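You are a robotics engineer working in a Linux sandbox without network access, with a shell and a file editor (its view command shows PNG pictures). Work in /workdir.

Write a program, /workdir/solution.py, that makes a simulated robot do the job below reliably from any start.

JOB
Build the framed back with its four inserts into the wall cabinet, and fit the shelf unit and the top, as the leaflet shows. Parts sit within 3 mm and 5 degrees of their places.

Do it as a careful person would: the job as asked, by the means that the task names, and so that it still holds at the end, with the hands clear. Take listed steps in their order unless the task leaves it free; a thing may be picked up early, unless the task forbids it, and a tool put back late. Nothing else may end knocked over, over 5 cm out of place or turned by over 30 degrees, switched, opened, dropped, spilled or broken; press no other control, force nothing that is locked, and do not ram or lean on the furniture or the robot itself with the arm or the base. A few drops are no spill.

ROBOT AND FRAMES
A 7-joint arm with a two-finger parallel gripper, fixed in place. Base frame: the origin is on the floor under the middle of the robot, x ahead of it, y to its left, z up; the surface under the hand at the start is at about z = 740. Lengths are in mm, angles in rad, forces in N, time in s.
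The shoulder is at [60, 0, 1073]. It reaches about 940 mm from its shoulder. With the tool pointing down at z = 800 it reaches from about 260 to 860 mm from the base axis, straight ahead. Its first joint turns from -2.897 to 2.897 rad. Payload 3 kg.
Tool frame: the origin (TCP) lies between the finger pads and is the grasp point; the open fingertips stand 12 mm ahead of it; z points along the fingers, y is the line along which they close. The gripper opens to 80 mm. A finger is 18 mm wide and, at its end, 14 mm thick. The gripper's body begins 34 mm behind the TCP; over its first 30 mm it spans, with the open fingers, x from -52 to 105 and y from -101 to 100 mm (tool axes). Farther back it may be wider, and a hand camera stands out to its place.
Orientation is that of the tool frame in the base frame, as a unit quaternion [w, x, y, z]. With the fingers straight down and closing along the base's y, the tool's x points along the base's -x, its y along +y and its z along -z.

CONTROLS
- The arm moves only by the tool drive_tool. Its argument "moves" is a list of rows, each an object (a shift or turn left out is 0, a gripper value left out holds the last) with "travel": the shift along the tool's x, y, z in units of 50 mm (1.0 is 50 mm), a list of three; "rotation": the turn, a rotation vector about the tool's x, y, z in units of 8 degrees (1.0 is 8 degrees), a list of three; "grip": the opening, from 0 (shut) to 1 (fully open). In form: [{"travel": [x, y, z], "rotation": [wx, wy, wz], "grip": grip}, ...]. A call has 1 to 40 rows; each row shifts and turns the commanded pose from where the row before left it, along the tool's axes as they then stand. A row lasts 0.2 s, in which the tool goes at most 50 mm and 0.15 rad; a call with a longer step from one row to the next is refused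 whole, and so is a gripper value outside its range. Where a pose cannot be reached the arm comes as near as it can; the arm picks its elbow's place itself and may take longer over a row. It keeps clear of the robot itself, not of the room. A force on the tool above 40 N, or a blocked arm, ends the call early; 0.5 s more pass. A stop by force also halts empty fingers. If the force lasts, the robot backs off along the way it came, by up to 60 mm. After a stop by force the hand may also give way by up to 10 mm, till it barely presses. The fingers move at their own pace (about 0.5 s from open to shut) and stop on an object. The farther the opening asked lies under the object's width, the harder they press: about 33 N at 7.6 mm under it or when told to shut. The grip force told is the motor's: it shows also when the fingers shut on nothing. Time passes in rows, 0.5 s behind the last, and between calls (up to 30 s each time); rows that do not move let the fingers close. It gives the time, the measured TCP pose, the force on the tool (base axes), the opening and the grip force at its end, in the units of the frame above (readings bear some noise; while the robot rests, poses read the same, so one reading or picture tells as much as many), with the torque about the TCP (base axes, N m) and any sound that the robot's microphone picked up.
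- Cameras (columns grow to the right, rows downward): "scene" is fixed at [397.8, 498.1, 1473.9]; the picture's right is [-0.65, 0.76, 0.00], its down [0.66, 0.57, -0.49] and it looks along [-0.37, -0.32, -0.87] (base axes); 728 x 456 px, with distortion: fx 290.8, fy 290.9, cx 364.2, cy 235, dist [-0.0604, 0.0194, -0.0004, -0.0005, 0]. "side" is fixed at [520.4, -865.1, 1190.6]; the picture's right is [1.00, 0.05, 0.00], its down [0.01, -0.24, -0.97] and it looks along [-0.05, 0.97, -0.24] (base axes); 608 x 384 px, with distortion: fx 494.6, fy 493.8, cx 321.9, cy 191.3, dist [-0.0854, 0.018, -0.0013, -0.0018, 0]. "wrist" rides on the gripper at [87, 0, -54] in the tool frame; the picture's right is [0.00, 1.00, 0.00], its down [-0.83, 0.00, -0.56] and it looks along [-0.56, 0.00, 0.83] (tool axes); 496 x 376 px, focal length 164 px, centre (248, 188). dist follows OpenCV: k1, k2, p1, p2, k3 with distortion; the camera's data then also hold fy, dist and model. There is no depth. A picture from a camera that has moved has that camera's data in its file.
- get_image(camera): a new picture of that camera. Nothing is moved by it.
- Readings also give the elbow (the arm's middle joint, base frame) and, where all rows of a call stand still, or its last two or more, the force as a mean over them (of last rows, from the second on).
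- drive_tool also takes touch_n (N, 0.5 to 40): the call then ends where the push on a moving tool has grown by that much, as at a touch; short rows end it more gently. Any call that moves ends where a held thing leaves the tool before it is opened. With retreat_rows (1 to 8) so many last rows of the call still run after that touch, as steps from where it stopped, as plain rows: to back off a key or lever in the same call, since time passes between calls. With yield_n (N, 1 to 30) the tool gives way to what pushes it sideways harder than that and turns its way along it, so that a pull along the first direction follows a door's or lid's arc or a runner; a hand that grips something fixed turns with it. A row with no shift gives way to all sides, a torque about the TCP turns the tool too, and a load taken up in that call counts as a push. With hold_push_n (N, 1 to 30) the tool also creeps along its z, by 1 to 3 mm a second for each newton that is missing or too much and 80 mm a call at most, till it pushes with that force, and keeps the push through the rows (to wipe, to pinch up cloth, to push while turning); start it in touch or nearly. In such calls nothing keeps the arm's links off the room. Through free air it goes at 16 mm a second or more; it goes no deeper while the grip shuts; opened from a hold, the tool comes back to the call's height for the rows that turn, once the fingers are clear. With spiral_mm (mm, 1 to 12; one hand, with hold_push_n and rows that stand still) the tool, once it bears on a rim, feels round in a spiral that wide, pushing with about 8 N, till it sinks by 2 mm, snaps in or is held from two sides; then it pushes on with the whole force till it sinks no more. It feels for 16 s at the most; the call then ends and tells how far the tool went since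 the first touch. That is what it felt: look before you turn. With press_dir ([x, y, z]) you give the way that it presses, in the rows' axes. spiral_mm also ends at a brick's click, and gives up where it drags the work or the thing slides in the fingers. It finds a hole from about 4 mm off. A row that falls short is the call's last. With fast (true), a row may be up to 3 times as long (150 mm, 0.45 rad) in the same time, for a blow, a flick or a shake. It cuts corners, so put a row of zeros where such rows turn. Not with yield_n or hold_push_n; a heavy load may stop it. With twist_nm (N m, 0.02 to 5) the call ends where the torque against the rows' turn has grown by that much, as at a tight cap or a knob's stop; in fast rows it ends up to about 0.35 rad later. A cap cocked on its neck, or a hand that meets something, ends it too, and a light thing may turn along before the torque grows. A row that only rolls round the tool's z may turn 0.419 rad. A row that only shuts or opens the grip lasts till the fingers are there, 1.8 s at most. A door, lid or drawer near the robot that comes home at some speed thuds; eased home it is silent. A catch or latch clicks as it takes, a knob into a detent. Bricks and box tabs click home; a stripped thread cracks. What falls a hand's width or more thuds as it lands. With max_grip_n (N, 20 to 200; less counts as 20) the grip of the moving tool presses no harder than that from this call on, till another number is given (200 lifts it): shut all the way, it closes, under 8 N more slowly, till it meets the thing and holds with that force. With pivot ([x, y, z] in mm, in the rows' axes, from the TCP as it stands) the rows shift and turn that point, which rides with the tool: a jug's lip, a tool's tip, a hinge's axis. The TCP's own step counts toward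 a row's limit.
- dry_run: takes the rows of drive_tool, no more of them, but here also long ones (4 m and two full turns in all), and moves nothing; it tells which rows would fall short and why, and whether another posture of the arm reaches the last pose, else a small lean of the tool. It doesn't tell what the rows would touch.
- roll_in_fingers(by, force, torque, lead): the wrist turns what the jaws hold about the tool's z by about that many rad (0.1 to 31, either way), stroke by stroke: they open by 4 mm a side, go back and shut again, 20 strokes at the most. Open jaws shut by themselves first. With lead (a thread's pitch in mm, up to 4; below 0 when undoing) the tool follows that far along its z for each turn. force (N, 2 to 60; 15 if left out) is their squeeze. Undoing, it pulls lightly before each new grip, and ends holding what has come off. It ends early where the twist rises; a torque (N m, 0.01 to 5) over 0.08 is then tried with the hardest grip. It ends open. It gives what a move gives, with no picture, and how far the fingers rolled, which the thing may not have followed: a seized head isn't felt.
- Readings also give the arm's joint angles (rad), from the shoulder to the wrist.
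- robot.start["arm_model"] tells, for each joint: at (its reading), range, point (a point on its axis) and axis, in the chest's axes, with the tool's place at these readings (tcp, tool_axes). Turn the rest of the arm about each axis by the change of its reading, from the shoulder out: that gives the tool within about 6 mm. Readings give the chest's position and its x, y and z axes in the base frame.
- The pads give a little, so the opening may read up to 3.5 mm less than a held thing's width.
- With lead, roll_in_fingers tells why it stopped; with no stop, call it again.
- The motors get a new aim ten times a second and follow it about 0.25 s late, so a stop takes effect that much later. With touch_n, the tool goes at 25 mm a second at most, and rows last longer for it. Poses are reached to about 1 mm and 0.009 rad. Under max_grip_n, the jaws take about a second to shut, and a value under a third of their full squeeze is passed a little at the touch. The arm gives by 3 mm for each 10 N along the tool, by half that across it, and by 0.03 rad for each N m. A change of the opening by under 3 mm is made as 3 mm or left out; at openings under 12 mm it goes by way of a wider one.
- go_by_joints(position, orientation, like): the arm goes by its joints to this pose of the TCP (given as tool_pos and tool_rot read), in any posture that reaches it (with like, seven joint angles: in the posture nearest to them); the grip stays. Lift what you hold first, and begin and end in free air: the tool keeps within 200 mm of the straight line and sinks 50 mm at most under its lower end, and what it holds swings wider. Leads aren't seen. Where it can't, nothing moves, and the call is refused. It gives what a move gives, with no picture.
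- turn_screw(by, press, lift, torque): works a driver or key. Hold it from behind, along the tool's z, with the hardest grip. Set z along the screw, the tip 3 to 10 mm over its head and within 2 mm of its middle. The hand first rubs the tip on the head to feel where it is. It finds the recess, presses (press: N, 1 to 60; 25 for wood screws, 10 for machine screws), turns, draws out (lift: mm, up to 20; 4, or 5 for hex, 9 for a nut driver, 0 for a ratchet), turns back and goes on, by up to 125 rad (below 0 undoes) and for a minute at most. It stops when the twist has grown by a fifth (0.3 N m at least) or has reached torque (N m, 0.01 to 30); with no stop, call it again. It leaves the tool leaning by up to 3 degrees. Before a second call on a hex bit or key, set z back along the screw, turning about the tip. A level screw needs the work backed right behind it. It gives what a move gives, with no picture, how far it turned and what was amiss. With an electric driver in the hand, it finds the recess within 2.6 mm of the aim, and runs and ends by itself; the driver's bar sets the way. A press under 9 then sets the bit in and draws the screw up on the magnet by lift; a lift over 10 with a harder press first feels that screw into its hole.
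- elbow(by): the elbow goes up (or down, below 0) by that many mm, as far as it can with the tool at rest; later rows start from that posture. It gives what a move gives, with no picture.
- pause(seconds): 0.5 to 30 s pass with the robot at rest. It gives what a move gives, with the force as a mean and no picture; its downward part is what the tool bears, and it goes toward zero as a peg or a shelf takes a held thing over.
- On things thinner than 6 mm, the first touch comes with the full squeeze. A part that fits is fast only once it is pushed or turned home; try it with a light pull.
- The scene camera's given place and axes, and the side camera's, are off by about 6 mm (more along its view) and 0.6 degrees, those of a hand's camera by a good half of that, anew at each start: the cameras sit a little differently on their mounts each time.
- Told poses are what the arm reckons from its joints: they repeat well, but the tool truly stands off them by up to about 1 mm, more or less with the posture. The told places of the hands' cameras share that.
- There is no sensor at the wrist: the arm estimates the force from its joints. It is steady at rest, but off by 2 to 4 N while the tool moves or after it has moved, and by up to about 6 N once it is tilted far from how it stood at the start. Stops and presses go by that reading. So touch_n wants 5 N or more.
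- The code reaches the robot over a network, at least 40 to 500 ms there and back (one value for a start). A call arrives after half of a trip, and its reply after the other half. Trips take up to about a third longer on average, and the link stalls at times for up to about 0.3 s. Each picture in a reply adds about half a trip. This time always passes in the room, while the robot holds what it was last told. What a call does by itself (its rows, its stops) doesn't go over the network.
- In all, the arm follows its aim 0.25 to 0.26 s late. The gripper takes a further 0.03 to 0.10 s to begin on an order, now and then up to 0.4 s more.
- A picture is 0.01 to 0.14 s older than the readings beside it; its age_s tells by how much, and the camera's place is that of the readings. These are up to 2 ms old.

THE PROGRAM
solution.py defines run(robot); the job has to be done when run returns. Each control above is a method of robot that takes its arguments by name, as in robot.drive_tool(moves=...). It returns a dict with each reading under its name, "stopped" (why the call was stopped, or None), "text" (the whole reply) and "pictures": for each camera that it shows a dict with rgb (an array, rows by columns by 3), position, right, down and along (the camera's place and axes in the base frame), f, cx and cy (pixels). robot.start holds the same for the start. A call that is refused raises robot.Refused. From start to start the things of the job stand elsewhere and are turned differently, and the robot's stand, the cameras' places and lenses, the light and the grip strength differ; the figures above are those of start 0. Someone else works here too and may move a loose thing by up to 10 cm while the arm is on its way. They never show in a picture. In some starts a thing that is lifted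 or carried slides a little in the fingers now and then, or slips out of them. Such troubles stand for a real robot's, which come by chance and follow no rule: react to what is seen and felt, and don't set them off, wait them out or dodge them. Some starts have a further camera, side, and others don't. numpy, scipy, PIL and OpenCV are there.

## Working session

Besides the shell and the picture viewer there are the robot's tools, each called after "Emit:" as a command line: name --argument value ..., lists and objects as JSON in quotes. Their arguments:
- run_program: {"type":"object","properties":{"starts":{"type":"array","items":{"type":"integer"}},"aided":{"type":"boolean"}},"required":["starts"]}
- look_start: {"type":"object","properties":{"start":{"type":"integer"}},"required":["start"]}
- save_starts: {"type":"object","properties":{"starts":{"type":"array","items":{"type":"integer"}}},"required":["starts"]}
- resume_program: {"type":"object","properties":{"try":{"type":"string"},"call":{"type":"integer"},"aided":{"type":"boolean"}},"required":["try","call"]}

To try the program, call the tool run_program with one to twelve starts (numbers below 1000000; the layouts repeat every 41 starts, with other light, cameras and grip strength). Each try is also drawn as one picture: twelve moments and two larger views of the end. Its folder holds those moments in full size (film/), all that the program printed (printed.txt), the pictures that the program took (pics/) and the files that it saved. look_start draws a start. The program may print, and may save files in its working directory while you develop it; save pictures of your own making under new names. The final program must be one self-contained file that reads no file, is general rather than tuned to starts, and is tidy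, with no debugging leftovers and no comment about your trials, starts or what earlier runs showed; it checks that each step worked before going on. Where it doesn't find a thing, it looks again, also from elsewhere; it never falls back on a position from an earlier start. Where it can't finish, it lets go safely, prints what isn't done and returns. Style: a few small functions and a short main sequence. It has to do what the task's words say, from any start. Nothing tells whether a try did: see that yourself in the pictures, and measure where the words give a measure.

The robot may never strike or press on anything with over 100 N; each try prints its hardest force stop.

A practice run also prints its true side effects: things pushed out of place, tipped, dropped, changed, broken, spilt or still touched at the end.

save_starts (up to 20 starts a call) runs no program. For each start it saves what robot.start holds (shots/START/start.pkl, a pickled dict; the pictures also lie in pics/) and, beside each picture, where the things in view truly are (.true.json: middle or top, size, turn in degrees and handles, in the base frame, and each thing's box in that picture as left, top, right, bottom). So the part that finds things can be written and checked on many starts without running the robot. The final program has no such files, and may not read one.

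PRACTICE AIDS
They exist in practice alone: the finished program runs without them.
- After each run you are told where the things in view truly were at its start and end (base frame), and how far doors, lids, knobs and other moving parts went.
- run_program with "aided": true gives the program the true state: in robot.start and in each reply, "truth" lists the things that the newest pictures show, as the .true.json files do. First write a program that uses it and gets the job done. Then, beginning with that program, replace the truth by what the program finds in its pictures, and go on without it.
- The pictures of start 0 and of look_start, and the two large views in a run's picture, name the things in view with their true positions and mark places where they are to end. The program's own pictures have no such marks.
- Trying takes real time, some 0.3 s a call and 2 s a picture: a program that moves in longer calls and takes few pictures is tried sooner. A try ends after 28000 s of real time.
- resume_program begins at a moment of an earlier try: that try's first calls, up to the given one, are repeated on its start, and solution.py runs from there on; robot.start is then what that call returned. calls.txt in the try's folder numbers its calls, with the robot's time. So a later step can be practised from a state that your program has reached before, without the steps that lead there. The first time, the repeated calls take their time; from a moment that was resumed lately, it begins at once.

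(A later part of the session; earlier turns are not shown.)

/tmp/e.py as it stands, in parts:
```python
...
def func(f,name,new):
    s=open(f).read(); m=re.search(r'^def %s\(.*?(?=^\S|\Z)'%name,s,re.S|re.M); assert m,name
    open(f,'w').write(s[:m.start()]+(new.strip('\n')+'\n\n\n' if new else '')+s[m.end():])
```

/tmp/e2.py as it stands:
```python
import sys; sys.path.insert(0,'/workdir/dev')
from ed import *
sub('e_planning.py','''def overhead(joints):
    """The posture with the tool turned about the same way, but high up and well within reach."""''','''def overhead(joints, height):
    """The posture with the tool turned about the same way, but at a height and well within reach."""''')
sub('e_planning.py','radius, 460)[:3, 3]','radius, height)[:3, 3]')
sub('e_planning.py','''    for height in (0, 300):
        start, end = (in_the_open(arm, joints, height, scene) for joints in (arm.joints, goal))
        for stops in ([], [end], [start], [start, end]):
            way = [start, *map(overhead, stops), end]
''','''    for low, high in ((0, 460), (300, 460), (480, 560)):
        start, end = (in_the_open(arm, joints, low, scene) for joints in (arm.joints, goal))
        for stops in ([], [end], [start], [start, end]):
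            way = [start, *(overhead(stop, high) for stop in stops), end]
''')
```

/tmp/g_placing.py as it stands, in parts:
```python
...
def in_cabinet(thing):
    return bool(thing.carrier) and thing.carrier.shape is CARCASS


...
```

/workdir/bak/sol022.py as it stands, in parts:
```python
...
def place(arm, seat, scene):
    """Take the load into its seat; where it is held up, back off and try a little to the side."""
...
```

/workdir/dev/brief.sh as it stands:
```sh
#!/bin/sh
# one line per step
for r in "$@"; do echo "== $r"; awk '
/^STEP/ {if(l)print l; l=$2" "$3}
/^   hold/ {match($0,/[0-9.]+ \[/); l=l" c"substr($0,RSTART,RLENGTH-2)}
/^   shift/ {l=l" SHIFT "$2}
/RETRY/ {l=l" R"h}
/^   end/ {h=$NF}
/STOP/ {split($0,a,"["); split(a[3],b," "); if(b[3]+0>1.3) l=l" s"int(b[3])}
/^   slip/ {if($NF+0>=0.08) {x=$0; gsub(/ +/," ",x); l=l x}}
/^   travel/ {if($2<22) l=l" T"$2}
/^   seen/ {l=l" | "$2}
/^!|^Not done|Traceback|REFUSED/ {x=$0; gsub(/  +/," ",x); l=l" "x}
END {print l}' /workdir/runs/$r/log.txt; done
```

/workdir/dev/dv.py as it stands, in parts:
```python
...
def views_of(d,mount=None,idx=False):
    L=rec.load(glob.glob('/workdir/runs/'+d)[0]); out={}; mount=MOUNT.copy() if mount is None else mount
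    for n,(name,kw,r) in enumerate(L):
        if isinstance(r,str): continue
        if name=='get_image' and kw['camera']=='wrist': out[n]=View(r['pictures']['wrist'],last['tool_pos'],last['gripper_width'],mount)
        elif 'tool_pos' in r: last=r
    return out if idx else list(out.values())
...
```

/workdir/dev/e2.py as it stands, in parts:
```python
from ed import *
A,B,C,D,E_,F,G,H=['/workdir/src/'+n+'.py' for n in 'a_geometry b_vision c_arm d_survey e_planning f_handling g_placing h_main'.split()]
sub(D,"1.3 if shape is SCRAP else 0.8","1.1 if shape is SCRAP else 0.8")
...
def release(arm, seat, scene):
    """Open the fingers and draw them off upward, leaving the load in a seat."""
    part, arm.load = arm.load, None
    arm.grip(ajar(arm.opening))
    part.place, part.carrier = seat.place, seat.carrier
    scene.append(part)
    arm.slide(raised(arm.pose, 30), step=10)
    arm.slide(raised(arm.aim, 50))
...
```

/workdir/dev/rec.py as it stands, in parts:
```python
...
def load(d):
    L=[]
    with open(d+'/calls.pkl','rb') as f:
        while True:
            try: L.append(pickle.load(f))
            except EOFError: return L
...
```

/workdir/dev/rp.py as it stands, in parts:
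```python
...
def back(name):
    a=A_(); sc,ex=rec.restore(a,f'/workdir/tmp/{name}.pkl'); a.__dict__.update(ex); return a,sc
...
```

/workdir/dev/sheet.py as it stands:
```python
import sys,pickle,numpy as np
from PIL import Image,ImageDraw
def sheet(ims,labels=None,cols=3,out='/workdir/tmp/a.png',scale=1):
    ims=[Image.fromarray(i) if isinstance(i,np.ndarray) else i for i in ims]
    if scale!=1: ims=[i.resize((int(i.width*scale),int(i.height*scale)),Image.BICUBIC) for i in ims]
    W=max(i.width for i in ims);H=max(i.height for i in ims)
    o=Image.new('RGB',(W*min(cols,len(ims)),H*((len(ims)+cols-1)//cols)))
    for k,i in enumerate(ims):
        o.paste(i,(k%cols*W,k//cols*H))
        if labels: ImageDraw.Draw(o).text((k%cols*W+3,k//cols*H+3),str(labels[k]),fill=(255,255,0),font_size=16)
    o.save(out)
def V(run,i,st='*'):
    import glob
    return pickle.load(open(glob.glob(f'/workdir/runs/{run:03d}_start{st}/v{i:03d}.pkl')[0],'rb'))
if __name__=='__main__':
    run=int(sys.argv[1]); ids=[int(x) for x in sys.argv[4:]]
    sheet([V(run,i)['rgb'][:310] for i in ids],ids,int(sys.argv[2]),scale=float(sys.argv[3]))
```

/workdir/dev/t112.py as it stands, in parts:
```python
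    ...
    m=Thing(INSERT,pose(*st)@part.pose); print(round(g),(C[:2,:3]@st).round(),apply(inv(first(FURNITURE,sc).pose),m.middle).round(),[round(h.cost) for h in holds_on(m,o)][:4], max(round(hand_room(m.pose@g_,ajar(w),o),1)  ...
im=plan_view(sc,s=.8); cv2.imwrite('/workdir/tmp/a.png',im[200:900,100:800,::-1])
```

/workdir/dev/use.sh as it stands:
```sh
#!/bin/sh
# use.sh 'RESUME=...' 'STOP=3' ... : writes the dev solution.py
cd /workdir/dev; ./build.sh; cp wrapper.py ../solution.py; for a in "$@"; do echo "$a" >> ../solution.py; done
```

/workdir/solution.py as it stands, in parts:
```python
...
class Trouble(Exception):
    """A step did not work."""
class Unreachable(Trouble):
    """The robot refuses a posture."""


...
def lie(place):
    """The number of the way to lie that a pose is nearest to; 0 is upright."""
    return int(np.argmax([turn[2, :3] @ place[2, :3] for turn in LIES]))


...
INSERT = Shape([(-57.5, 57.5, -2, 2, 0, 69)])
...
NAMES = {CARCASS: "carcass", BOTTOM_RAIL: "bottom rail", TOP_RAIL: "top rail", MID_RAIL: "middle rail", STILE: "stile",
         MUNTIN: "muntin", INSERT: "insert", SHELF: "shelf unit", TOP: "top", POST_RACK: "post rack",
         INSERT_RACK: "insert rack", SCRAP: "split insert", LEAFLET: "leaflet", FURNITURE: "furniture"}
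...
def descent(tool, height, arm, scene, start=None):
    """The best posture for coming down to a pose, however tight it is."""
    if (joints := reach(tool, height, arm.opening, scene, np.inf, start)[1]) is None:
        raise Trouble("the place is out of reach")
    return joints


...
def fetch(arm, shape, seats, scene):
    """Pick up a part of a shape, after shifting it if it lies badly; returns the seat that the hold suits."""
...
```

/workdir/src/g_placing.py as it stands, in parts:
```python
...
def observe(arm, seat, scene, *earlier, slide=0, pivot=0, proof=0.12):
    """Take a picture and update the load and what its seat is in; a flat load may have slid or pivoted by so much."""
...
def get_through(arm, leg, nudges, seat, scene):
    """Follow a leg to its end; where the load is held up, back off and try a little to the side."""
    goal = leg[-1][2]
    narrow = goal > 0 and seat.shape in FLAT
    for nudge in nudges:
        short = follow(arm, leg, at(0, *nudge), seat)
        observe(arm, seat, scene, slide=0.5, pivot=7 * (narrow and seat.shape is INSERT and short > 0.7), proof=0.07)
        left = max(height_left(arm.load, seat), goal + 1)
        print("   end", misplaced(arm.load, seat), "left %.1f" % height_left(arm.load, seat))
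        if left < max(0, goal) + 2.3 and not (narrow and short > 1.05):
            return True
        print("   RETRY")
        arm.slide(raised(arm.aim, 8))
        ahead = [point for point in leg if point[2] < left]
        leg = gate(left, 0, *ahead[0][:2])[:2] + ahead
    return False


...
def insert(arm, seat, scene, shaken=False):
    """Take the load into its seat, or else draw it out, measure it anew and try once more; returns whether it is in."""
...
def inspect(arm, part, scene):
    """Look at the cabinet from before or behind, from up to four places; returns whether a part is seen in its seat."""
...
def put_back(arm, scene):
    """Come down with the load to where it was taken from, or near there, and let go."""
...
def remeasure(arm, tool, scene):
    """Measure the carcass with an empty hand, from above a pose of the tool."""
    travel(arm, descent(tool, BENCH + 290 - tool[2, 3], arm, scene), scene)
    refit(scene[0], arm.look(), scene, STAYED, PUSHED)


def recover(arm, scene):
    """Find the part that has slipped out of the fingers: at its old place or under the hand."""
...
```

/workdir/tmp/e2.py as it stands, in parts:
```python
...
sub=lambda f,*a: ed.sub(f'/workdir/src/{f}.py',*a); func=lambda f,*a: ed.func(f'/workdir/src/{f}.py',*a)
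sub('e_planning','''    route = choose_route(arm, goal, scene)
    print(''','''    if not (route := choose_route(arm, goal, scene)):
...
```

```bash
cd /workdir && cat tmp/hdr.py; (cat tmp/hdr.py; cat <<'E'
sub('e_planning','raise Trouble("the place is out of reach")','raise Unreachable("the place is out of reach")')
sub('a_geometry','"""The robot refuses a posture."""','"""The arm cannot get to a place."""')
sub('g_placing','''        observe(arm, seat, scene, slide=0.5, pivot=7 * (narrow and seat.shape is INSERT and short > 0.7), proof=0.07)
''','''        shaken = seat.shape is INSERT and (narrow and short > 0.7 or not in_cabinet(seat))
        observe(arm, seat, scene, slide=0.5, pivot=7 * shaken, proof=0.07)
''')
func('g_placing','install','''def deliver(arm, seat, scene):
    """Leave the load in a seat and return True, or else put it back."""
    with contextlib.suppress(Unreachable):
        if insert(arm, seat, scene):
            release(arm, seat, scene)
            return True
    print("! put back")
    tool = arm.aim
    put_back(arm, scene)
    if in_cabinet(seat):
        remeasure(arm, tool, scene)
    return False


def install(arm, shape, seats, scene):
    """Put a part of a shape into one of the seats. A fallen one is stood up first; one that does not go in is taken anew."""
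    for _ in range(7):
        try:
            seat = fetch(arm, shape, seats, scene)
            part = arm.load
            if deliver(arm, seat, scene) and in_cabinet(seat):
                if inspect(arm, part, scene):
                    return
                raise Trouble(f"the {part.name} is not seen in its place")
            print("! stood up", part.name, lie(part.pose))
        except Dropped:
            recover(arm, scene)
    raise Trouble(f"the {NAMES[shape]} does not go in")
''')
E
) > tmp/e2.py; python3 tmp/e2.py; dev/use.sh; tail -5 solution.py; tail -42 src/g_placing.py
```

```text
import sys; sys.path.insert(0,'/workdir/dev')
import ed
sub=lambda f,*a: ed.sub(f'/workdir/src/{f}.py',*a); func=lambda f,*a: ed.func(f'/workdir/src/{f}.py',*a)
    sol.install,sol.survey,sol.fetch=logged,begin,clumsy
    try: sol.run(robot); rec.save(robot,*state); print('! end')
    except Stop: print('! stopped')
    finally: sol.install,sol.survey,sol.fetch,sol.choose_part,sol.build=install,survey,fetch,choose,build
def run(robot): rec.wrap(main,robot)
    """Find the part that has slipped out of the fingers: at its old place or under the hand."""
    part, arm.load = arm.load, None
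    print("! dropped", part.name, "at", part.middle, "home", arm.home.middle)
    if norm((part.middle - arm.home.middle)[:2]) < 60:
        part.place, part.carrier = arm.home.place, arm.home.carrier
    else:
        part.place, part.carrier = raised(part.pose, BENCH - part.middle[2]), None
    scene.append(part)
    arm.slide(raised(arm.pose, 60))
    find_again(arm, part, scene)


def deliver(arm, seat, scene):
    """Leave the load in a seat and return True, or else put it back."""
    with contextlib.suppress(Unreachable):
        if insert(arm, seat, scene):
            release(arm, seat, scene)
            return True
    print("! put back")
    tool = arm.aim
    put_back(arm, scene)
    if in_cabinet(seat):
        remeasure(arm, tool, scene)
    return False


def install(arm, shape, seats, scene):
    """Put a part of a shape into one of the seats. A fallen one is stood up first; one that does not go in is taken anew."""
    for _ in range(7):
        try:
            seat = fetch(arm, shape, seats, scene)
            part = arm.load
            if deliver(arm, seat, scene) and in_cabinet(seat):
                if inspect(arm, part, scene):
                    return
                raise Trouble(f"the {part.name} is not seen in its place")
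            print("! stood up", part.name, lie(part.pose))
        except Dropped:
            recover(arm, scene)
    raise Trouble(f"the {NAMES[shape]} does not go in")
```

Emit:
run_program --starts '[447,478,519,560,451,452,453,456,457,459,461,466]'

```text
start 447: the program ran to its end; ended at 1604 s after 797 calls; force stops 0; side effects: none; picture: runs/045_start447/film.png
truly, at the start (base frame, mm): wall cabinet carcass middle [378.0, 381.0, 847.0], turned -103.0 degrees; long rail middle [452.0, 778.0, 755.0], turned -164.0 degrees; long rail middle [462.0, 633.0, 755.0], turned -2.0 degrees; tenoned rail middle [424.0, 581.0, 754.0], turned 3.0 degrees; long stile middle [420.0, 702.0, 828.0], turned 90.0 degrees; short muntin middle [312.0, 702.0, 785.0], turned -90.0 degrees; long stile middle [474.0, 702.0, 828.0], turned -90.0 degrees; short muntin middle [366.0, 702.0, 785.0], turned -90.0 degrees; cherry insert middle [460.0, 78.0, 777.0], turned -90.0 degrees; cherry insert middle [410.0, 78.0, 777.0], turned -90.0 degrees; cherry insert middle [360.0, 78.0, 777.0], turned -90.0 degrees; cherry insert middle [310.0, 78.0, 777.0], turned -90.0 degrees; shelf unit middle [564.0, 63.0, 788.0], turned -86.0 degrees; cabinet top board middle [597.0, 338.0, 759.0], turned -91.0 degrees; scrap tray middle [383.0, -65.0, 751.0], turned -90.0 degrees; split insert middle [678.0, 78.0, 742.0], turned -90.0 degrees
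truly, at the end (base frame, mm): wall cabinet carcass middle [378.0, 380.0, 847.0], turned -103.0 degrees; long rail middle [333.0, 391.0, 762.0], turned 77.0 degrees; long rail middle [333.0, 391.0, 936.0], turned -103.0 degrees; tenoned rail middle [333.0, 391.0, 849.0], turned -103.0 degrees; long stile middle [362.0, 520.0, 849.0], turned 78.0 degrees; short muntin middle [333.0, 391.0, 892.0], turned -104.0 degrees; long stile middle [304.0, 262.0, 849.0], turned -105.0 degrees; short muntin middle [333.0, 391.0, 806.0], turned -103.0 degrees; cherry insert middle [347.0, 455.0, 805.0], turned -103.0 degrees; cherry insert middle [319.0, 327.0, 805.0], turned 77.0 degrees; cherry insert middle [348.0, 455.0, 891.0], turned 78.0 degrees; cherry insert middle [319.0, 326.0, 891.0], turned -103.0 degrees; shelf unit middle [369.0, 314.0, 798.0], turned -103.0 degrees; cabinet top board middle [378.0, 381.0, 964.0], turned -103.0 degrees
! rake bottom rail [320.33 741.91 781.58] [-0.  0. -1.] [-69.31 -19.51   0.  ] True
! end
real 1953 s, waiting 1457 s, 797 calls

start 478: the program ran to its end; ended at 1093 s after 759 calls; force stops 0; side effects: none; picture: runs/045_start478/film.png
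truly, at the start (base frame, mm): 
truly, at the end (base frame, mm): wall cabinet carcass middle [472.0, 465.0, 847.0], turned -46.0 degrees; long rail middle [439.0, 433.0, 762.0], turned 134.0 degrees; long rail middle [439.0, 433.0, 936.0], turned -46.0 degrees; tenoned rail middle [439.0, 434.0, 849.0], turned 134.0 degrees; long stile middle [347.0, 528.0, 849.0], turned 135.0 degrees; short muntin middle [439.0, 434.0, 892.0], turned -46.0 degrees; long stile middle [531.0, 338.0, 849.0], turned -49.0 degrees; short muntin middle [439.0, 433.0, 806.0], turned -46.0 degrees; cherry insert middle [394.0, 481.0, 805.0], turned -46.0 degrees; cherry insert middle [485.0, 387.0, 805.0], turned 134.0 degrees; cherry insert middle [394.0, 481.0, 891.0], turned -46.0 degrees; cherry insert middle [484.0, 387.0, 891.0], turned 134.0 degrees; shelf unit middle [523.0, 421.0, 798.0], turned -46.0 degrees; cabinet top board middle [471.0, 465.0, 964.0], turned -46.0 degrees
! withdraw
! dropped insert at [ 658.12  275.6  1048.35] home [658.86 274.54 778.35]
! found again insert [ -67.96   -1.12   12.62  -16.44    1.94 -177.4 ] [ 0.18 -0.02  0.98]
! measured insert [ -68.12   -1.08   13.76  -16.59    1.33 -177.62] [ 0.18 -0.02  0.98]
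! end
real 1408 s, waiting 1107 s, 759 calls

start 519: the program ran to its end; ended at 1244 s after 710 calls; force stops 0; side effects: none; picture: runs/045_start519/film.png
truly, at the start (base frame, mm): 
truly, at the end (base frame, mm): wall cabinet carcass middle [474.0, 463.0, 847.0], turned -45.0 degrees; long rail middle [442.0, 431.0, 762.0], turned 135.0 degrees; long rail middle [442.0, 431.0, 936.0], turned -45.0 degrees; tenoned rail middle [442.0, 431.0, 849.0], turned 135.0 degrees; long stile middle [535.0, 338.0, 849.0], turned -45.0 degrees; short muntin middle [442.0, 432.0, 892.0], turned -44.0 degrees; long stile middle [348.0, 525.0, 849.0], turned 138.0 degrees; short muntin middle [442.0, 431.0, 806.0], turned -45.0 degrees; cherry insert middle [396.0, 478.0, 805.0], turned -45.0 degrees; cherry insert middle [489.0, 385.0, 805.0], turned 135.0 degrees; cherry insert middle [396.0, 477.0, 891.0], turned -45.0 degrees; cherry insert middle [488.0, 385.0, 891.0], turned 135.0 degrees; shelf unit middle [526.0, 420.0, 798.0], turned -45.0 degrees; cabinet top board middle [474.0, 464.0, 964.0], turned -45.0 degrees; split insert middle [849.0, 464.0, 742.0], turned -45.0 degrees
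! found again shelf unit [75.89  0.59 -0.55  0.06 -0.06  0.32] [0. 0. 1.]
! end
real 1493 s, waiting 1185 s, 710 calls

start 560: the program ran to its end; ended at 689 s after 409 calls; force stops 0; side effects: none; picture: runs/045_start560/film.png
truly, at the start (base frame, mm): 
truly, at the end (base frame, mm): 
! dropped bottom rail at [352.43 693.86 845.38] home [350.87 694.44 756.38]
! dropped insert at [657.88 274.86 950.55] home [658.48 274.95 778.13]
Not done, as the insert is not found. Still to fit: insert, middle rail, shelf unit, muntin, insert, insert, top rail, top.
! end
real 858 s, waiting 562 s, 409 calls

start 451: the program ran to its end; ended at 1024 s after 687 calls; force stops 0; side effects: none; picture: runs/045_start451/film.png
truly, at the start (base frame, mm): 
truly, at the end (base frame, mm): wall cabinet carcass middle [414.0, 239.0, 847.0], turned -45.0 degrees; long rail middle [382.0, 207.0, 762.0], turned 135.0 degrees; long rail middle [382.0, 207.0, 936.0], turned -45.0 degrees; tenoned rail middle [382.0, 207.0, 849.0], turned 135.0 degrees; long stile middle [475.0, 113.0, 849.0], turned -47.0 degrees; short muntin middle [382.0, 207.0, 892.0], turned -45.0 degrees; long stile middle [288.0, 300.0, 849.0], turned 137.0 degrees; short muntin middle [382.0, 207.0, 806.0], turned -45.0 degrees; cherry insert middle [336.0, 253.0, 805.0], turned -45.0 degrees; cherry insert middle [428.0, 161.0, 805.0], turned 135.0 degrees; cherry insert middle [336.0, 253.0, 891.0], turned -45.0 degrees; cherry insert middle [428.0, 161.0, 891.0], turned 135.0 degrees; shelf unit middle [466.0, 196.0, 798.0], turned -45.0 degrees; cabinet top board middle [414.0, 240.0, 964.0], turned -45.0 degrees
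! end
real 1330 s, waiting 1047 s, 687 calls

start 452: the program ran to its end; ended at 1597 s after 1169 calls; force stops 0; side effects: wc insert1 on the floor; picture: runs/045_start452/film.png
truly, at the start (base frame, mm): wall cabinet carcass middle [329.0, 315.0, 847.0], turned -38.0 degrees; long rail middle [286.0, 548.0, 755.0], turned 48.0 degrees; long rail middle [172.0, 603.0, 755.0], turned 48.0 degrees; tenoned rail middle [219.0, 574.0, 754.0], turned 45.0 degrees; long stile middle [119.0, 617.0, 828.0], turned 135.0 degrees; short muntin middle [42.0, 540.0, 785.0], turned -45.0 degrees; long stile middle [157.0, 655.0, 828.0], turned -45.0 degrees; short muntin middle [81.0, 578.0, 785.0], turned -45.0 degrees; cherry insert middle [588.0, 204.0, 777.0], turned -45.0 degrees; cherry insert middle [553.0, 168.0, 777.0], turned -45.0 degrees; cherry insert middle [518.0, 133.0, 777.0], turned -45.0 degrees; cherry insert middle [482.0, 98.0, 777.0], turned -45.0 degrees; shelf unit middle [733.0, 236.0, 788.0], turned 13.0 degrees; cabinet top board middle [554.0, 486.0, 759.0], turned 83.0 degrees
truly, at the end (base frame, mm): wall cabinet carcass middle [284.0, 332.0, 847.0], turned -51.0 degrees; long rail middle [248.0, 303.0, 762.0], turned 129.0 degrees; long rail middle [172.0, 603.0, 755.0], turned 48.0 degrees; tenoned rail middle [219.0, 574.0, 754.0], turned 45.0 degrees; long stile middle [331.0, 200.0, 849.0], turned -51.0 degrees; short muntin middle [42.0, 540.0, 785.0], turned -45.0 degrees; long stile middle [166.0, 406.0, 849.0], turned 130.0 degrees; short muntin middle [208.0, 341.0, 783.0], turned -141.0 degrees; cherry insert middle [386.0, 453.0, 742.0], turned 111.0 degrees; cherry insert middle [74.0, 167.0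, 2.0], turned -31.0 degrees; cherry insert middle [518.0, 133.0, 777.0], turned -45.0 degrees; cherry insert middle [482.0, 98.0, 777.0], turned -45.0 degrees; shelf unit middle [733.0, 236.0, 788.0], turned 13.0 degrees; cabinet top board middle [554.0, 486.0, 759.0], turned 83.0 degrees
at [363.42 293.29 956.32] home [363.22 292.78 769.25]
! found again insert [-47.28  -2.53  92.5    0.67  50.76   0.54] [0.11 0.98 0.19]
! measured insert [-47.1   -2.1   92.51   1.28  50.52   0.84] [0.12 0.98 0.18]
! withdraw
! put back
! stood up insert 0
! withdraw
! put back
! stood up insert 0
! withdraw
! put back
! stood up insert 0
! withdraw
! put back
! stood up insert 0
! withdraw
! put back
Not done, as there is no place to put the insert down. Still to fit: insert, insert, middle rail, shelf unit, muntin, insert, insert, top rail, top.
! end
real 2297 s, waiting 1952 s, 1169 calls

start 453: the program ran to its end; ended at 1035 s after 679 calls; force stops 0; side effects: none; picture: runs/045_start453/film.png
truly, at the start (base frame, mm): 
truly, at the end (base frame, mm): wall cabinet carcass middle [536.0, 396.0, 847.0], turned -47.0 degrees; long rail middle [503.0, 365.0, 762.0], turned -47.0 degrees; long rail middle [502.0, 365.0, 936.0], turned 133.0 degrees; tenoned rail middle [503.0, 366.0, 849.0], turned 133.0 degrees; long stile middle [592.0, 268.0, 849.0], turned -49.0 degrees; short muntin middle [502.0, 366.0, 892.0], turned -47.0 degrees; long stile middle [413.0, 462.0, 849.0], turned 133.0 degrees; short muntin middle [503.0, 365.0, 806.0], turned -47.0 degrees; cherry insert middle [458.0, 413.0, 805.0], turned -47.0 degrees; cherry insert middle [548.0, 317.0, 805.0], turned 133.0 degrees; cherry insert middle [458.0, 413.0, 891.0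], turned -47.0 degrees; cherry insert middle [546.0, 318.0, 891.0], turned 133.0 degrees; shelf unit middle [586.0, 352.0, 798.0], turned -47.0 degrees; cabinet top board middle [535.0, 396.0, 964.0], turned -47.0 degrees
! end
real 1361 s, waiting 1063 s, 679 calls

start 456: the program ran to its end; ended at 1379 s after 926 calls; force stops 0; side effects: none; picture: runs/045_start456/film.png
truly, at the start (base frame, mm): 
truly, at the end (base frame, mm): wall cabinet carcass middle [334.0, 409.0, 847.0], turned 136.0 degrees; long rail middle [366.0, 443.0, 762.0], turned 136.0 degrees; long rail middle [366.0, 443.0, 936.0], turned 136.0 degrees; tenoned rail middle [366.0, 443.0, 849.0], turned -44.0 degrees; long stile middle [461.0, 351.0, 849.0], turned -44.0 degrees; short muntin middle [366.0, 443.0, 806.0], turned 136.0 degrees; long stile middle [271.0, 535.0, 849.0], turned 135.0 degrees; short muntin middle [366.0, 443.0, 892.0], turned 136.0 degrees; cherry insert middle [413.0, 397.0, 891.0], turned 136.0 degrees; cherry insert middle [319.0, 488.0, 891.0], turned -44.0 degrees; cherry insert middle [412.0, 397.0, 805.0], turned 136.0 degrees; cherry insert middle [319.0, 488.0, 805.0], turned 136.0 degrees; shelf unit middle [281.0, 451.0, 798.0], turned 136.0 degrees; cabinet top board middle [334.0, 410.0, 964.0], turned 136.0 degrees
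! dropped bottom rail at [384.68 455.65 867.61] home [160.48 527.64 754.94]
! rake bottom rail [391.04 459.08 769.01] [-0.  0. -1.] [36.  -0.2  0. ] True
! withdraw
! dropped muntin at [  44.67  612.35 1027.3 ] home [ 45.08 614.11 784.9 ]
! found again muntin [  1.02 126.78  16.08  89.93   0.15   0.12] [-0.  1. -0.]
! measured muntin [  1.36 125.78  17.33  89.96  -0.13  -0.14] [ 0.  1. -0.]
! stood up muntin 0
! end
real 1722 s, waiting 1395 s, 926 calls

start 457: the program ran to its end; ended at 1075 s after 693 calls; force stops 0; side effects: none; picture: runs/045_start457/film.png
truly, at the start (base frame, mm): 
truly, at the end (base frame, mm): wall cabinet carcass middle [431.0, 418.0, 847.0], turned 115.0 degrees; long rail middle [473.0, 438.0, 762.0], turned -65.0 degrees; long rail middle [473.0, 438.0, 936.0], turned -65.0 degrees; tenoned rail middle [473.0, 439.0, 849.0], turned 115.0 degrees; long stile middle [529.0, 319.0, 849.0], turned -63.0 degrees; short muntin middle [473.0, 438.0, 892.0], turned -65.0 degrees; long stile middle [416.0, 558.0, 849.0], turned 115.0 degrees; short muntin middle [473.0, 438.0, 806.0], turned 115.0 degrees; cherry insert middle [445.0, 497.0, 805.0], turned -64.0 degrees; cherry insert middle [501.0, 379.0, 805.0], turned 115.0 degrees; cherry insert middle [445.0, 497.0, 891.0], turned -65.0 degrees; cherry insert middle [500.0, 379.0, 891.0], turned 115.0 degrees; shelf unit middle [397.0, 476.0, 798.0], turned 115.0 degrees; cabinet top board middle [431.0, 418.0, 964.0], turned 115.0 degrees
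! end
real 1423 s, waiting 1119 s, 693 calls

start 459: the program ran to its end; ended at 1834 s after 1314 calls; force stops 1, the hardest at 40 N; side effects: none; picture: runs/045_start459/film.png
truly, at the start (base frame, mm): 
truly, at the end (base frame, mm): wall cabinet carcass middle [396.0, 279.0, 847.0], turned -41.0 degrees; long rail middle [365.0, 244.0, 762.0], turned 139.0 degrees; long rail middle [365.0, 244.0, 936.0], turned -41.0 degrees; tenoned rail middle [365.0, 244.0, 849.0], turned -41.0 degrees; long stile middle [465.0, 157.0, 849.0], turned -43.0 degrees; short muntin middle [365.0, 245.0, 892.0], turned -41.0 degrees; long stile middle [265.0, 330.0, 849.0], turned 139.0 degrees; short muntin middle [365.0, 244.0, 806.0], turned -41.0 degrees; cherry insert middle [315.0, 287.0, 805.0], turned -41.0 degrees; cherry insert middle [414.0, 201.0, 805.0], turned 139.0 degrees; cherry insert middle [316.0, 287.0, 891.0], turned -41.0 degrees; cherry insert middle [414.0, 202.0, 891.0], turned 139.0 degrees; shelf unit middle [450.0, 239.0, 798.0], turned -41.0 degrees; cabinet top board middle [395.0, 279.0, 964.0], turned -41.0 degrees; split insert middle [778.0, 322.0, 742.0], turned -45.0 degrees
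! withdraw
! put back
! stood up insert 0
! withdraw
! put back
! stood up insert 0
! withdraw
! put back
! stood up insert 0
! found again insert [   4.57    1.31   15.57    9.93   -7.08 -176.83] [-0.11  0.08  0.99]
! measured insert [-5.17 -0.64  6.16 -4.53  6.37  0.52] [-0.11 -0.08  0.99]
! dropped middle rail at [249.41 523.33 785.21] home [249.05 523.04 755.11]
! dropped middle rail at [246.81 520.26 784.64] home [247.04 520.18 754.94]
! end
real 2312 s, waiting 1935 s, 1314 calls

start 461: the program ran to its end; ended at 2251 s after 1556 calls; force stops 0; side effects: none; picture: runs/045_start461/film.png
truly, at the start (base frame, mm): wall cabinet carcass middle [380.0, 365.0, 847.0], turned -50.0 degrees; long rail middle [276.0, 543.0, 755.0], turned 41.0 degrees; long rail middle [189.0, 603.0, 755.0], turned 47.0 degrees; tenoned rail middle [247.0, 585.0, 754.0], turned 40.0 degrees; long stile middle [119.0, 617.0, 828.0], turned 135.0 degrees; short muntin middle [42.0, 540.0, 785.0], turned -45.0 degrees; long stile middle [157.0, 655.0, 828.0], turned -45.0 degrees; short muntin middle [81.0, 578.0, 785.0], turned -45.0 degrees; cherry insert middle [588.0, 204.0, 777.0], turned -45.0 degrees; cherry insert middle [553.0, 168.0, 777.0], turned -45.0 degrees; cherry insert middle [518.0, 133.0, 777.0], turned -45.0 degrees; cherry insert middle [482.0, 98.0, 777.0], turned -45.0 degrees; shelf unit middle [770.0, 213.0, 788.0], turned -152.0 degrees; cabinet top board middle [560.0, 522.0, 759.0], turned -29.0 degrees; scrap tray middle [635.0, 48.0, 751.0], turned -45.0 degrees
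truly, at the end (base frame, mm): wall cabinet carcass middle [382.0, 400.0, 847.0], turned -43.0 degrees; long rail middle [350.0, 367.0, 762.0], turned -43.0 degrees; long rail middle [350.0, 367.0, 936.0], turned -43.0 degrees; tenoned rail middle [350.0, 367.0, 849.0], turned -43.0 degrees; long stile middle [254.0, 457.0, 849.0], turned 137.0 degrees; short muntin middle [350.0, 367.0, 892.0], turned -43.0 degrees; long stile middle [447.0, 276.0, 849.0], turned -43.0 degrees; short muntin middle [350.0, 367.0, 806.0], turned -43.0 degrees; cherry insert middle [303.0, 411.0, 805.0], turned -43.0 degrees; cherry insert middle [398.0, 322.0, 805.0], turned 137.0 degrees; cherry insert middle [303.0, 411.0, 891.0], turned -43.0 degrees; cherry insert middle [398.0, 322.0, 891.0], turned 137.0 degrees; shelf unit middle [435.0, 358.0, 798.0], turned -43.0 degrees; cabinet top board middle [382.0, 400.0, 964.0], turned -43.0 degrees; split insert middle [742.0, 358.0, 742.0], turned -45.0 degrees
! withdraw
! put back
! stood up top rail 0
! withdraw
! put back
! stood up top rail 0
! withdraw
! put back
! stood up top rail 0
! withdraw
! put back
! withdraw
! stood up top rail 0
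! end
real 3936 s, waiting 3573 s, 1556 calls

start 466: the program ran to its end; ended at 1399 s after 745 calls; force stops 0; side effects: none; picture: runs/045_start466/film.png
truly, at the start (base frame, mm): 
truly, at the end (base frame, mm): wall cabinet carcass middle [438.0, 305.0, 847.0], turned -43.0 degrees; long rail middle [407.0, 271.0, 762.0], turned 137.0 degrees; long rail middle [407.0, 271.0, 936.0], turned -43.0 degrees; tenoned rail middle [407.0, 271.0, 849.0], turned 137.0 degrees; long stile middle [310.0, 361.0, 849.0], turned 139.0 degrees; short muntin middle [407.0, 271.0, 892.0], turned -43.0 degrees; long stile middle [504.0, 181.0, 849.0], turned -45.0 degrees; short muntin middle [407.0, 271.0, 806.0], turned -43.0 degrees; cherry insert middle [359.0, 316.0, 805.0], turned -43.0 degrees; cherry insert middle [455.0, 226.0, 805.0], turned 137.0 degrees; cherry insert middle [359.0, 316.0, 891.0], turned -43.0 degrees; cherry insert middle [454.0, 227.0, 891.0], turned 137.0 degrees; shelf unit middle [491.0, 263.0, 798.0], turned -43.0 degrees; cabinet top board middle [438.0, 305.0, 964.0], turned -43.0 degrees; split insert middle [813.0, 287.0, 742.0], turned -45.0 degrees
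! end
real 1671 s, waiting 1364 s, 745 calls
```

```bash
cd /workdir; cp -r src bak/src_run045; dev/brief.sh 045_start452 045_start459 045_start461 045_start560 045_start447 | cut -c1-900
```

```text
== 045_start452
0 bottom c4.8 | 0.87
1 stile c6.0 | 0.44
2 stile c3.1 slip [-0.75 2.4 ] 0.46 0.39 +0.08 | 0.45
3 muntin c2.5 | 0.54
4 insert c6.7 ! dropped insert at [ 484.1 297.5 1045.28] home [588.69 203.52 776.86] ! found again insert [ 86.07 -19.49 74.77 88.82 17.31 47.58] [ 0.21 0.98 -0.01] ! measured insert [ 86.34 -19.36 72.87 85.89 15.71 48.15] [0.21 0.98 0.05] c11.2 ! dropped insert at [363.42 293.29 956.32] home [363.22 292.78 769.25] ! found again insert [-47.28 -2.53 92.5 0.67 50.76 0.54] [0.11 0.98 0.19] ! measured insert [-47.1 -2.1 92.51 1.28 50.52 0.84] [0.12 0.98 0.18] SHIFT insert c4.7 s7 s6 R7.3 s8 s7 R8.3 s7 s7 R7.4 s7 s6 R7.4 ! withdraw s8 s7 R7.7 s8 s8 R8.6 s8 s7 R8.8 s8 s7 R8.1 s8 s7 R7.9 ! put back ! stood up insert 0 c4.7 s149 R149.4 s8 s8 R8.2 s8 s7 R8.1 s8 s7 R8.0 s8 s7 R8.1 ! withdraw slip [ 0.75 -1.5 ] 0.49 0.63 +0.12 s9 s8 R9.1 s9 s9 R9.6 s9 s8 R9.0 s8 s7 R8.4 s9 s8 R8.6 ! put back ! stood up insert 0 c4.7 s149 R150.0 s7 s7 R8.3 s8 s7 R7.8 s7 s7 R8.0 s8 s7 R8.0 ! withdraw s7 s7 R7.4 s8 s
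== 045_start459
0 bottom SHIFT bottom c11.1 | 0.90
1 stile c5.0 slip [-20. -0.6] 0.72 0.53 +0.63 | 0.60
2 stile c3.1 | 0.54
3 muntin c2.5 | 0.68
4 insert c3.6 | 0.65
5 insert c5.4 slip [-3. -2.2] 0.58 0.55 +0.22 slip [-9.5 -5. ] 0.38 0.57 +0.15 s58 R58.8 s58 R58.9 s58 R59.0 s58 R59.0 ! withdraw s58 R58.3 s58 R58.6 s58 R58.4 s58 R58.0 s58 R58.7 ! put back ! stood up insert 0 c6.4 slip [-2.75 -5. ] 0.56 0.73 +0.33 s58 R59.2 s59 R59.2 s58 R58.9 s58 R58.6 ! withdraw slip [0.25 1. ] 0.31 0.64 +0.08 s59 s59 R59.1 s58 R59.4 s58 R59.4 s59 R59.1 s59 R59.3 ! put back s2 ! stood up insert 0 c6.0 slip [-4. -1.4] 0.38 0.71 +0.28 slip [-0.5 -0.8] 0.31 0.25 +0.16 s55 R56.3 s54 R54.7 s52 R52.5 s49 R50.3 ! withdraw s45 R45.5 s45 R45.4 s42 R43.2 s40 R40.5 s39 R40.2 ! put back slip [-0.5 -3. ] 0.16 0.25 +0.08 ! stood up insert 0 c5.7 ! found again insert [ 4.57 1.31 15.57 9.93 -7.08 -176.83] [-0.11 0.08 0.99] ! measured insert [-5.17 -0.64 6.16 -4.53 6.37 0.52] [-0.11 -0.08 0.99] c5.8 | 0.46
6 middle c2.8 ! dropped middle rail at [249.41 523.33 785.21] home [249.05 523.04 755.11] c2.8 ! dropped middle rail at [246.81 520.26 784.64] home [247.04 520.18 754.94] c2.8 | 0.94
7 shelf c0.0 | 0.90
8 muntin c0.0 | 0.76
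9 insert c3.4 | 0.51
10 insert c0.8 s63 R63.4 s63 R64.0 s63 R64.2 | 0.57
11 top c2.8 | 0.66
12 top c1.6 | 0.68 ! end
== 045_start461
0 bottom SHIFT bottom c7.3 | 0.77
1 stile c5.9 | 0.26 | 0.65
2 stile c3.1 | 0.33 SHIFT middle
3 muntin c2.5 | 0.51
4 insert c3.3 s3 | 0.42
5 insert c3.3 | 0.33
6 middle c4.6 | 0.83
7 shelf c2.0 | 0.73
8 muntin c0.0 | 0.38
9 insert c1.3 | 0.38
10 insert c0.0 s63 R63.9 s63 slip [ 0.5 -1.4] 0.53 0.25 +0.19 R65.4 | 0.34
11 top c2.8 R21.3 s13 R13.7 s2 R7.3 s3 s3 R8.7 s4 s3 R7.4 s3 s3 R12.6 ! withdraw s13 R14.2 s3 s3 R10.7 s11 s4 R10.4 s15 R15.1 s3 s3 R10.7 s4 s4 R10.0 ! put back s3 s3 R4.2 s1 R3.0 ! stood up top rail 0 c2.8 R17.6 R21.2 R8.6 R20.6 s20 R20.9 s10 R15.2 ! withdraw s13 R13.8 s3 s2 R7.5 s3 s3 R8.0 s9 s9 R9.4 s3 s4 R8.6 s4 s4 R8.1 ! put back s2 ! stood up top rail 0 c2.8 R19.1 R20.4 s10 R21.7 R9.1 R10.2 ! withdraw s12 s12 R13.4 s2 s2 R3.6 s3 s2 R8.3 s4 s4 R10.2 s5 s5 R7.6 s4 s4 R9.1 ! put back s1 ! stood up top rail 0 c2.8 R5.4 s9 s8 R10.3 s2 R6.0 s2 s2 R7.2 ! withdraw s14 R15.5 s3 s3 R6.9 s3 s2 R8.4 s13 R14.3 s3 s3 R9.9 s4 s4 R10.1 ! put back s4 s3 R8.1 s4 s4 R9.3 s4 s4 R9.8 s4 s4 R10.1 ! withdraw s5 s4 R10.4 s5 s4 R11.8 s5 s5 R11.9 s5 s5 R12.9 s6 s6 R11.8 ! stood up top rail 0 c3.0 s1 | 0.65
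12 top c0.6 s7 | 0.62 ! end
== 045_start560
0 bottom c10.6 ! dropped bottom rail at [352.43 693.86 845.38] home [350.87 694.44 756.38] SHIFT bottom c11.2 | 0.85
1 stile c9.6 slip [-3.5 1.6] 0.43 0.57 +0.20 | 0.52
2 stile c3.1 | 0.35 SHIFT top
3 muntin c2.5 | 0.74
4 insert c3.5 | 0.38
5 insert c3.3 ! dropped insert at [657.88 274.86 950.55] home [658.48 274.95 778.13] Not done, as the insert is not found. Still to fit: insert, middle rail, shelf unit, muntin, insert, insert, top rail, top. ! end
== 045_start447
0 bottom ! rake bottom rail [320.33 741.91 781.58] [-0. 0. -1.] [-69.31 -19.51 0. ] True SHIFT bottom c8.4 | 0.88
1 stile c3.1 | 0.53
2 stile c20.3 | 0.66 SHIFT middle SHIFT top
3 muntin c3.3 | 0.62
4 insert c0.6 slip [-1.5 1.4] 0.40 0.71 +0.14 slip [ 0.75 -1.4 ] 0.58 0.25 +0.21 R72.4 R71.1 | 0.54
5 insert c4.4 | 0.36
6 middle c5.1 | 0.96
7 shelf c0.0 | 0.90
8 muntin c0.0 | 0.80
9 insert c4.0 | 0.69
10 insert c18.4 slip [-18. 0.6] 0.76 0.60 +0.21 | 0.33
11 top c9.1 | 0.85
12 top c0.6 | 0.70 ! end
```

```bash
cd /workdir && awk '/^STEP 5/{on=1} /^STEP 6/{on=0} on' runs/045_start459/log.txt | grep -v "^  #.*\(go_by\|drive\)" | grep -v "watch\|travel" | cut -c1-190 | head -120; cat dev/t92.py
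```

```text
STEP 5 insert
   hold insert 5.4 [ 30.   0. -58.   0.   0.   0.] [0. 0. 0. 0. 0. 0.]
  #304 picture
   far fit 0.82 [-0.06 -0.48 -0.23 -0.1  -0.01  0.07]
  #307 picture
   near fit 0.73 [ 0.06  0.1  -0.06 -0.05  0.01 -0.03]
   gripped 4.4 [-0.14 -0.24 -0.06 -0.15  0.12  0.22]
  #319 picture
  #322 picture
   slip [-3.  -2.2] 0.58 0.55 +0.22
   held [-0.    0.37  0.   -0.02 -0.   -0.07]
   fit carcass 0.75 [ 0.22  0.87 -0.43 -0.    0.    0.03] 0.73 [ 0.2   0.94 -0.59 -0.    0.    0.  ]
  #325 picture
  #328 picture
   slip [-9.5 -5. ] 0.38 0.57 +0.15
   held [-0.    0.04 -0.   -0.02  0.    0.  ]
   fit carcass 0.92 [ 0.44  0.   -0.02  0.    0.   -0.01] 0.92 [ 0.48 -0.01 -0.04  0.    0.   -0.01]
   at [ -2.   0. 157.   0.   0.   0.] [ -2.17  -0.01 157.62  -0.09  -0.12  -0.35] 
   at [ -2.   0. 154.   0.   0.   0.] [ -1.92   0.05 154.6   -0.15  -0.27  -0.24] 
   at [ -2.   0. 145.   0.   0.   0.] [ -1.55  -0.31 144.8   -0.15  -0.27  -0.24] 
  #333 picture
   held [ 0.    0.29  0.    0.34  0.   -0.01]
   fit carcass 0.88 [-0.32  0.22 -0.21  0.    0.    0.03] 0.90 [-0.36  0.19 -0.01  0.   -0.    0.04]
   end [ -1.4    0.3  145.22   0.29  -0.09  -0.24] left 145.3
   at [ 1.  0. 90.  0.  0.  0.] [ 0.54  0.55 90.81  0.2  -0.27 -0.28] 
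   at [ 1.  0. 82.  0.  0.  0.] [ 0.48  0.61 82.67 -0.02  0.01  0.09] 
   at [ 1.  0. 79.  0.  0.  0.] [ 0.63  0.04 80.02  0.03 -0.1   0.24] 
   at [ 1.  0. 70.  0.  0.  0.] [ 0.93 -0.25 70.17 -0.02  0.01  0.09] 
  #339 picture
   held [ 0.    0.12  0.    0.28  0.   -0.02]
   fit carcass 0.95 [ 0.53 -0.89 -0.06 -0.    0.    0.06] 0.95 [ 0.67 -0.97 -0.17  0.    0.    0.09]
   end [-0.3   0.26 70.36  0.32  0.15  0.01] left 70.5
   at [ 1.  0. 59.  0.  0.  0.] [ 0.79  0.38 59.68  0.31 -0.1   0.16] 
  #342 picture
   held [ 0.    0.   -0.   -0.02  0.   -0.05]
   fit carcass 0.96 [ 0.39 -0.45  0.06  0.    0.    0.16] 0.94 [ 0.32 -0.56  0.13  0.    0.    0.24]
   end [-0.05  0.61 59.45  0.27  0.04 -0.26] left 59.5
   at [ 0.  0. 13.  0.  0.  0.] [ 0.22  0.72 58.84  0.34  0.05 -0.21] STOP
  #345 picture
   held [-0.   -0.03 -0.   -0.13  0.   -0.03]
   fit carcass 0.95 [-0.07 -0.49  0.24 -0.    0.    0.03] 0.96 [-0.07 -0.54  0.33 -0.    0.    0.05]
   end [-0.24  0.9  58.65  0.18  0.16 -0.22] left 58.8
   RETRY
   at [ 0.   -0.9  65.81  0.    0.    0.  ] [ 0.12 -1.12 66.33 -0.49 -0.01  0.18] 
   at [ 0.   -0.9  62.81  0.    0.    0.  ] [ 0.31 -0.52 63.28 -0.45 -0.11  0.03] 
   at [ 0.  -0.9 13.   0.   0.   0. ] [-0.3   0.25 58.75 -0.43  0.15  0.13] STOP
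  #351 picture
   held [ 0.    0.09 -0.   -0.14 -0.   -0.04]
   fit carcass 0.96 [ 0.23  0.04 -0.04 -0.    0.    0.04] 0.96 [ 0.26  0.03 -0.08  0.    0.    0.05]
   end [-0.33 -1.21 58.65 -0.53  0.23  0.  ] left 58.9
   RETRY
   at [ 0.   0.7 65.9  0.   0.   0. ] [ 0.16 -0.88 65.89 -0.29 -0.23 -0.08] 
   at [ 0.   0.7 62.9  0.   0.   0. ] [ 0.27  0.82 62.66  0.17 -0.16 -0.22] 
   at [ 0.   0.7 13.   0.   0.   0. ] [ 0.07  1.25 58.9   0.12 -0.06 -0.21] STOP
  #357 picture
   held [-0.   -0.18 -0.   -0.03  0.    0.04]
   fit carcass 0.95 [-0.13 -0.14 -0.06  0.    0.    0.08] 0.95 [-0.13 -0.15 -0.07  0.    0.    0.1 ]
   end [-0.06  1.26 58.94  0.12 -0.01 -0.14] left 59.0
   RETRY
   at [ 1.   -0.3  65.95  0.    0.    0.  ] [ 0.27 -0.11 66.22  0.16 -0.16  0.1 ] 
   at [ 1.   -0.3  62.95  0.    0.    0.  ] [ 1.94 -0.25 62.8   0.1  -0.31  0.11] 
   at [ 1.  -0.3 13.   0.   0.   0. ] [ 1.6  -0.38 58.84  0.06 -0.2   0.11] STOP
  #363 picture
   held [-0.    0.02  0.    0.13  0.   -0.  ]
   fit carcass 0.97 [ 0.62 -1.03 -0.16 -0.    0.    0.23] 0.96 [ 0.64 -1.12 -0.18  0.    0.    0.28]
   end [ 0.09 -0.22 58.93  0.29 -0.07 -0.15] left 59.0
   RETRY
! withdraw
  #368 picture
  #371 picture
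   slip [ 0.  -0.5] 0.37 0.46 -0.00
   held [ 0.   -0.18 -0.   -0.33 -0.   -0.01]
   fit carcass 0.77 [-0.1  -0.21 -0.03 -0.   -0.    0.19] 0.77 [-0.03 -0.32 -0.03  0.   -0.    0.23]
  #374 picture
  #377 picture
   slip [0.5 0. ] 0.33 0.77 +0.00
   held [-0.   -0.    0.    0.15 -0.    0.04]
   fit carcass 0.85 [-0.07  0.49  0.32  0.    0.   -0.06] 0.82 [-0.11  0.55  0.39  0.    0.   -0.09]
   at [ -2.   0. 157.   0.   0.   0.] [ -1.99   0.35 157.17   0.09   0.07   0.24] 
   at [ -2.   0. 154.   0.   0.   0.] [ -1.99   0.63 154.27   0.09   0.07   0.24] 
   at [ -2.   0. 145.   0.   0.   0.] [ -1.92   0.35 145.39  -0.02   0.02   0.25] 
  #382 picture
   held [-0.   -0.05  0.    0.02 -0.    0.01]
   fit carcass 0.87 [-0.38  0.01 -0.14  0.    0.   -0.09] 0.84 [-0.41  0.05 -0.18  0.    0.   -0.11]
   end [ -1.71   0.86 145.68   0.17   0.12   0.37] left 145.8
   at [ 1.  0. 90.  0.  0.  0.] [ 0.25  0.02 90.51  0.08  0.06 -0.13] 
   at [ 1.  0. 82.  0.  0.  0.] [ 1.1   0.16 82.91  0.08  0.06 -0.13] 
   at [ 1.  0. 79.  0.  0.  0.] [ 0.75 -0.06 79.41  0.08  0.06 -0.13] 
   at [ 1.  0. 70.  0.  0.  0.] [ 1.22 -0.09 70.34  0.07 -0.2  -0.12] 
  #388 picture
   held [ 0.    0.05  0.    0.12 -0.   -0.02]
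   fit carcass 0.96 [ 0.4  -0.55  0.24 -0.   -0.    0.09] 0.96 [ 0.42 -0.58  0.27 -0.    0.    0.11]
   end [ 0.32  0.17 69.77  0.22  0.05 -0.18] left 69.8
   at [ 1.  0. 59.  0.  0.  0.] [ 1.05 -0.47 59.74  0.15 -0.09 -0.12] 
  #391 picture
   slip [0. 0.] 0.34 0.25 -0.00
   held [ 0.    0.06  0.    0.08  0.   -0.06]
   fit carcass 0.97 [ 0.38 -0.8  -0.03 -0.    0.    0.13] 0.97 [ 0.42 -0.83 -0.08  0.    0.    0.15]
   end [-0.1  -0.3  59.68  0.31  0.09 -0.3 ] left 59.8
   at [ 0.  0. 13.  0.  0.  0.] [-0.06  0.88 58.29  0.28  0.06 -0.42] STOP
  #394 picture
   held [-0.    0.06  0.    0.08  0.   -0.03]
   fit carcass 0.96 [ 0.16  0.2   0.11 -0.    0.    0.04] 0.96 [ 0.17  0.2   0.13 -0.    0.    0.05]
   end [-0.3   0.13 58.12  0.4   0.19 -0.32] left 58.3
   RETRY
   at [-1.    0.4  65.33  0.    0.    0.  ] [-0.63 -0.15 65.03 -0.25  0.16  0.28] 
   at [-1.    0.4  62.33  0.    0.    0.  ] [-0.43 -0.03 62.78 -0.21  0.06  0.28] 
   at [-1.   0.4 13.   0.   0.   0. ] [-0.42  0.53 58.28 -0.21  0.06  0.28] STOP
  #400 picture
   held [ 0.    0.07  0.    0.03  0.   -0.05]
   fit carcass 0.96 [ 0.13 -0.26 -0.06 -0.    0.   -0.01] 0.96 [ 0.17 -0.28 -0.11  0.    0.   -0.01]
   end [-1.16  0.2  58.4  -0.09  0.15  0.27] left 58.6
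   RETRY
   at [ 0.   -1.5  65.55  0.    0.    0.  ] [-0.56 -2.4  64.85 -0.18  0.06  0.24] 
   at [ 0.   -1.5  62.55  0.    0.    0.  ] [-0.14 -1.5  62.7  -0.14 -0.05  0.24] 
   at [ 0.  -1.5 13.   0.   0.   0. ] [-0.34 -0.92 58.15 -0.18  0.06  0.24] STOP
  #406 picture
   held [ 0.    0.04  0.   -0.36  0.   -0.02]
   fit carcass 0.96 [-0.28 -0.01 -0.03  0.    0.    0.  ] 0.88 [-0.32 -0.03  0.02  0.    0.    0.02]
   end [-0.24 -0.72 58.24 -0.47  0.13  0.24] left 58.4
from dv import *
run=sys.argv[1]; step=int(sys.argv[2]); which=eval(sys.argv[3]); cols=int(sys.argv[4]); sc_=float(sys.argv[5])
a,sc=state(run); vs=views_of(run,a.mount,True); ids=step_pics(run,step); print(len(ids),ids)
ids=[ids[k] for k in which if k<len(ids)]
sheet([vs[i].image.astype('u1')[:330] for i in ids],ids,cols,scale=sc_)
```

```bash
cd /workdir && cat > dev/t111.py <<'E'
"""t111.py RUN 'call numbers' cols scale [x0 x1 y0 y1]: crops of wrist pictures"""
from dv import *
run=sys.argv[1]; ids=eval(sys.argv[2]); cols=int(sys.argv[3]); z=float(sys.argv[4]); b=list(map(int,sys.argv[5:9])) or [0,496,0,330]
L=rec.load('/workdir/runs/'+run)
ims=[]
for i in ids:
    im=cv2.resize(np.ascontiguousarray(L[i][2]['pictures']['wrist']['rgb'][b[2]:b[3],b[0]:b[1],::-1]),None,fx=z,fy=z,interpolation=cv2.INTER_CUBIC); cv2.putText(im,str(i),(4,18),0,0.6,(0,255,255),2); ims.append(im)
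while len(ims)%cols: ims.append(0*ims[0])
cv2.imwrite('/workdir/tmp/a.png',np.vstack([np.hstack(ims[i:i+cols]) for i in range(0,len(ims),cols)]))
E
cd dev && python3 t111.py 045_start459 '[307,319,322,325,328,333,339,345,371,377]' 10 2.6 213 283 60 320
```

```text
(no output)
```

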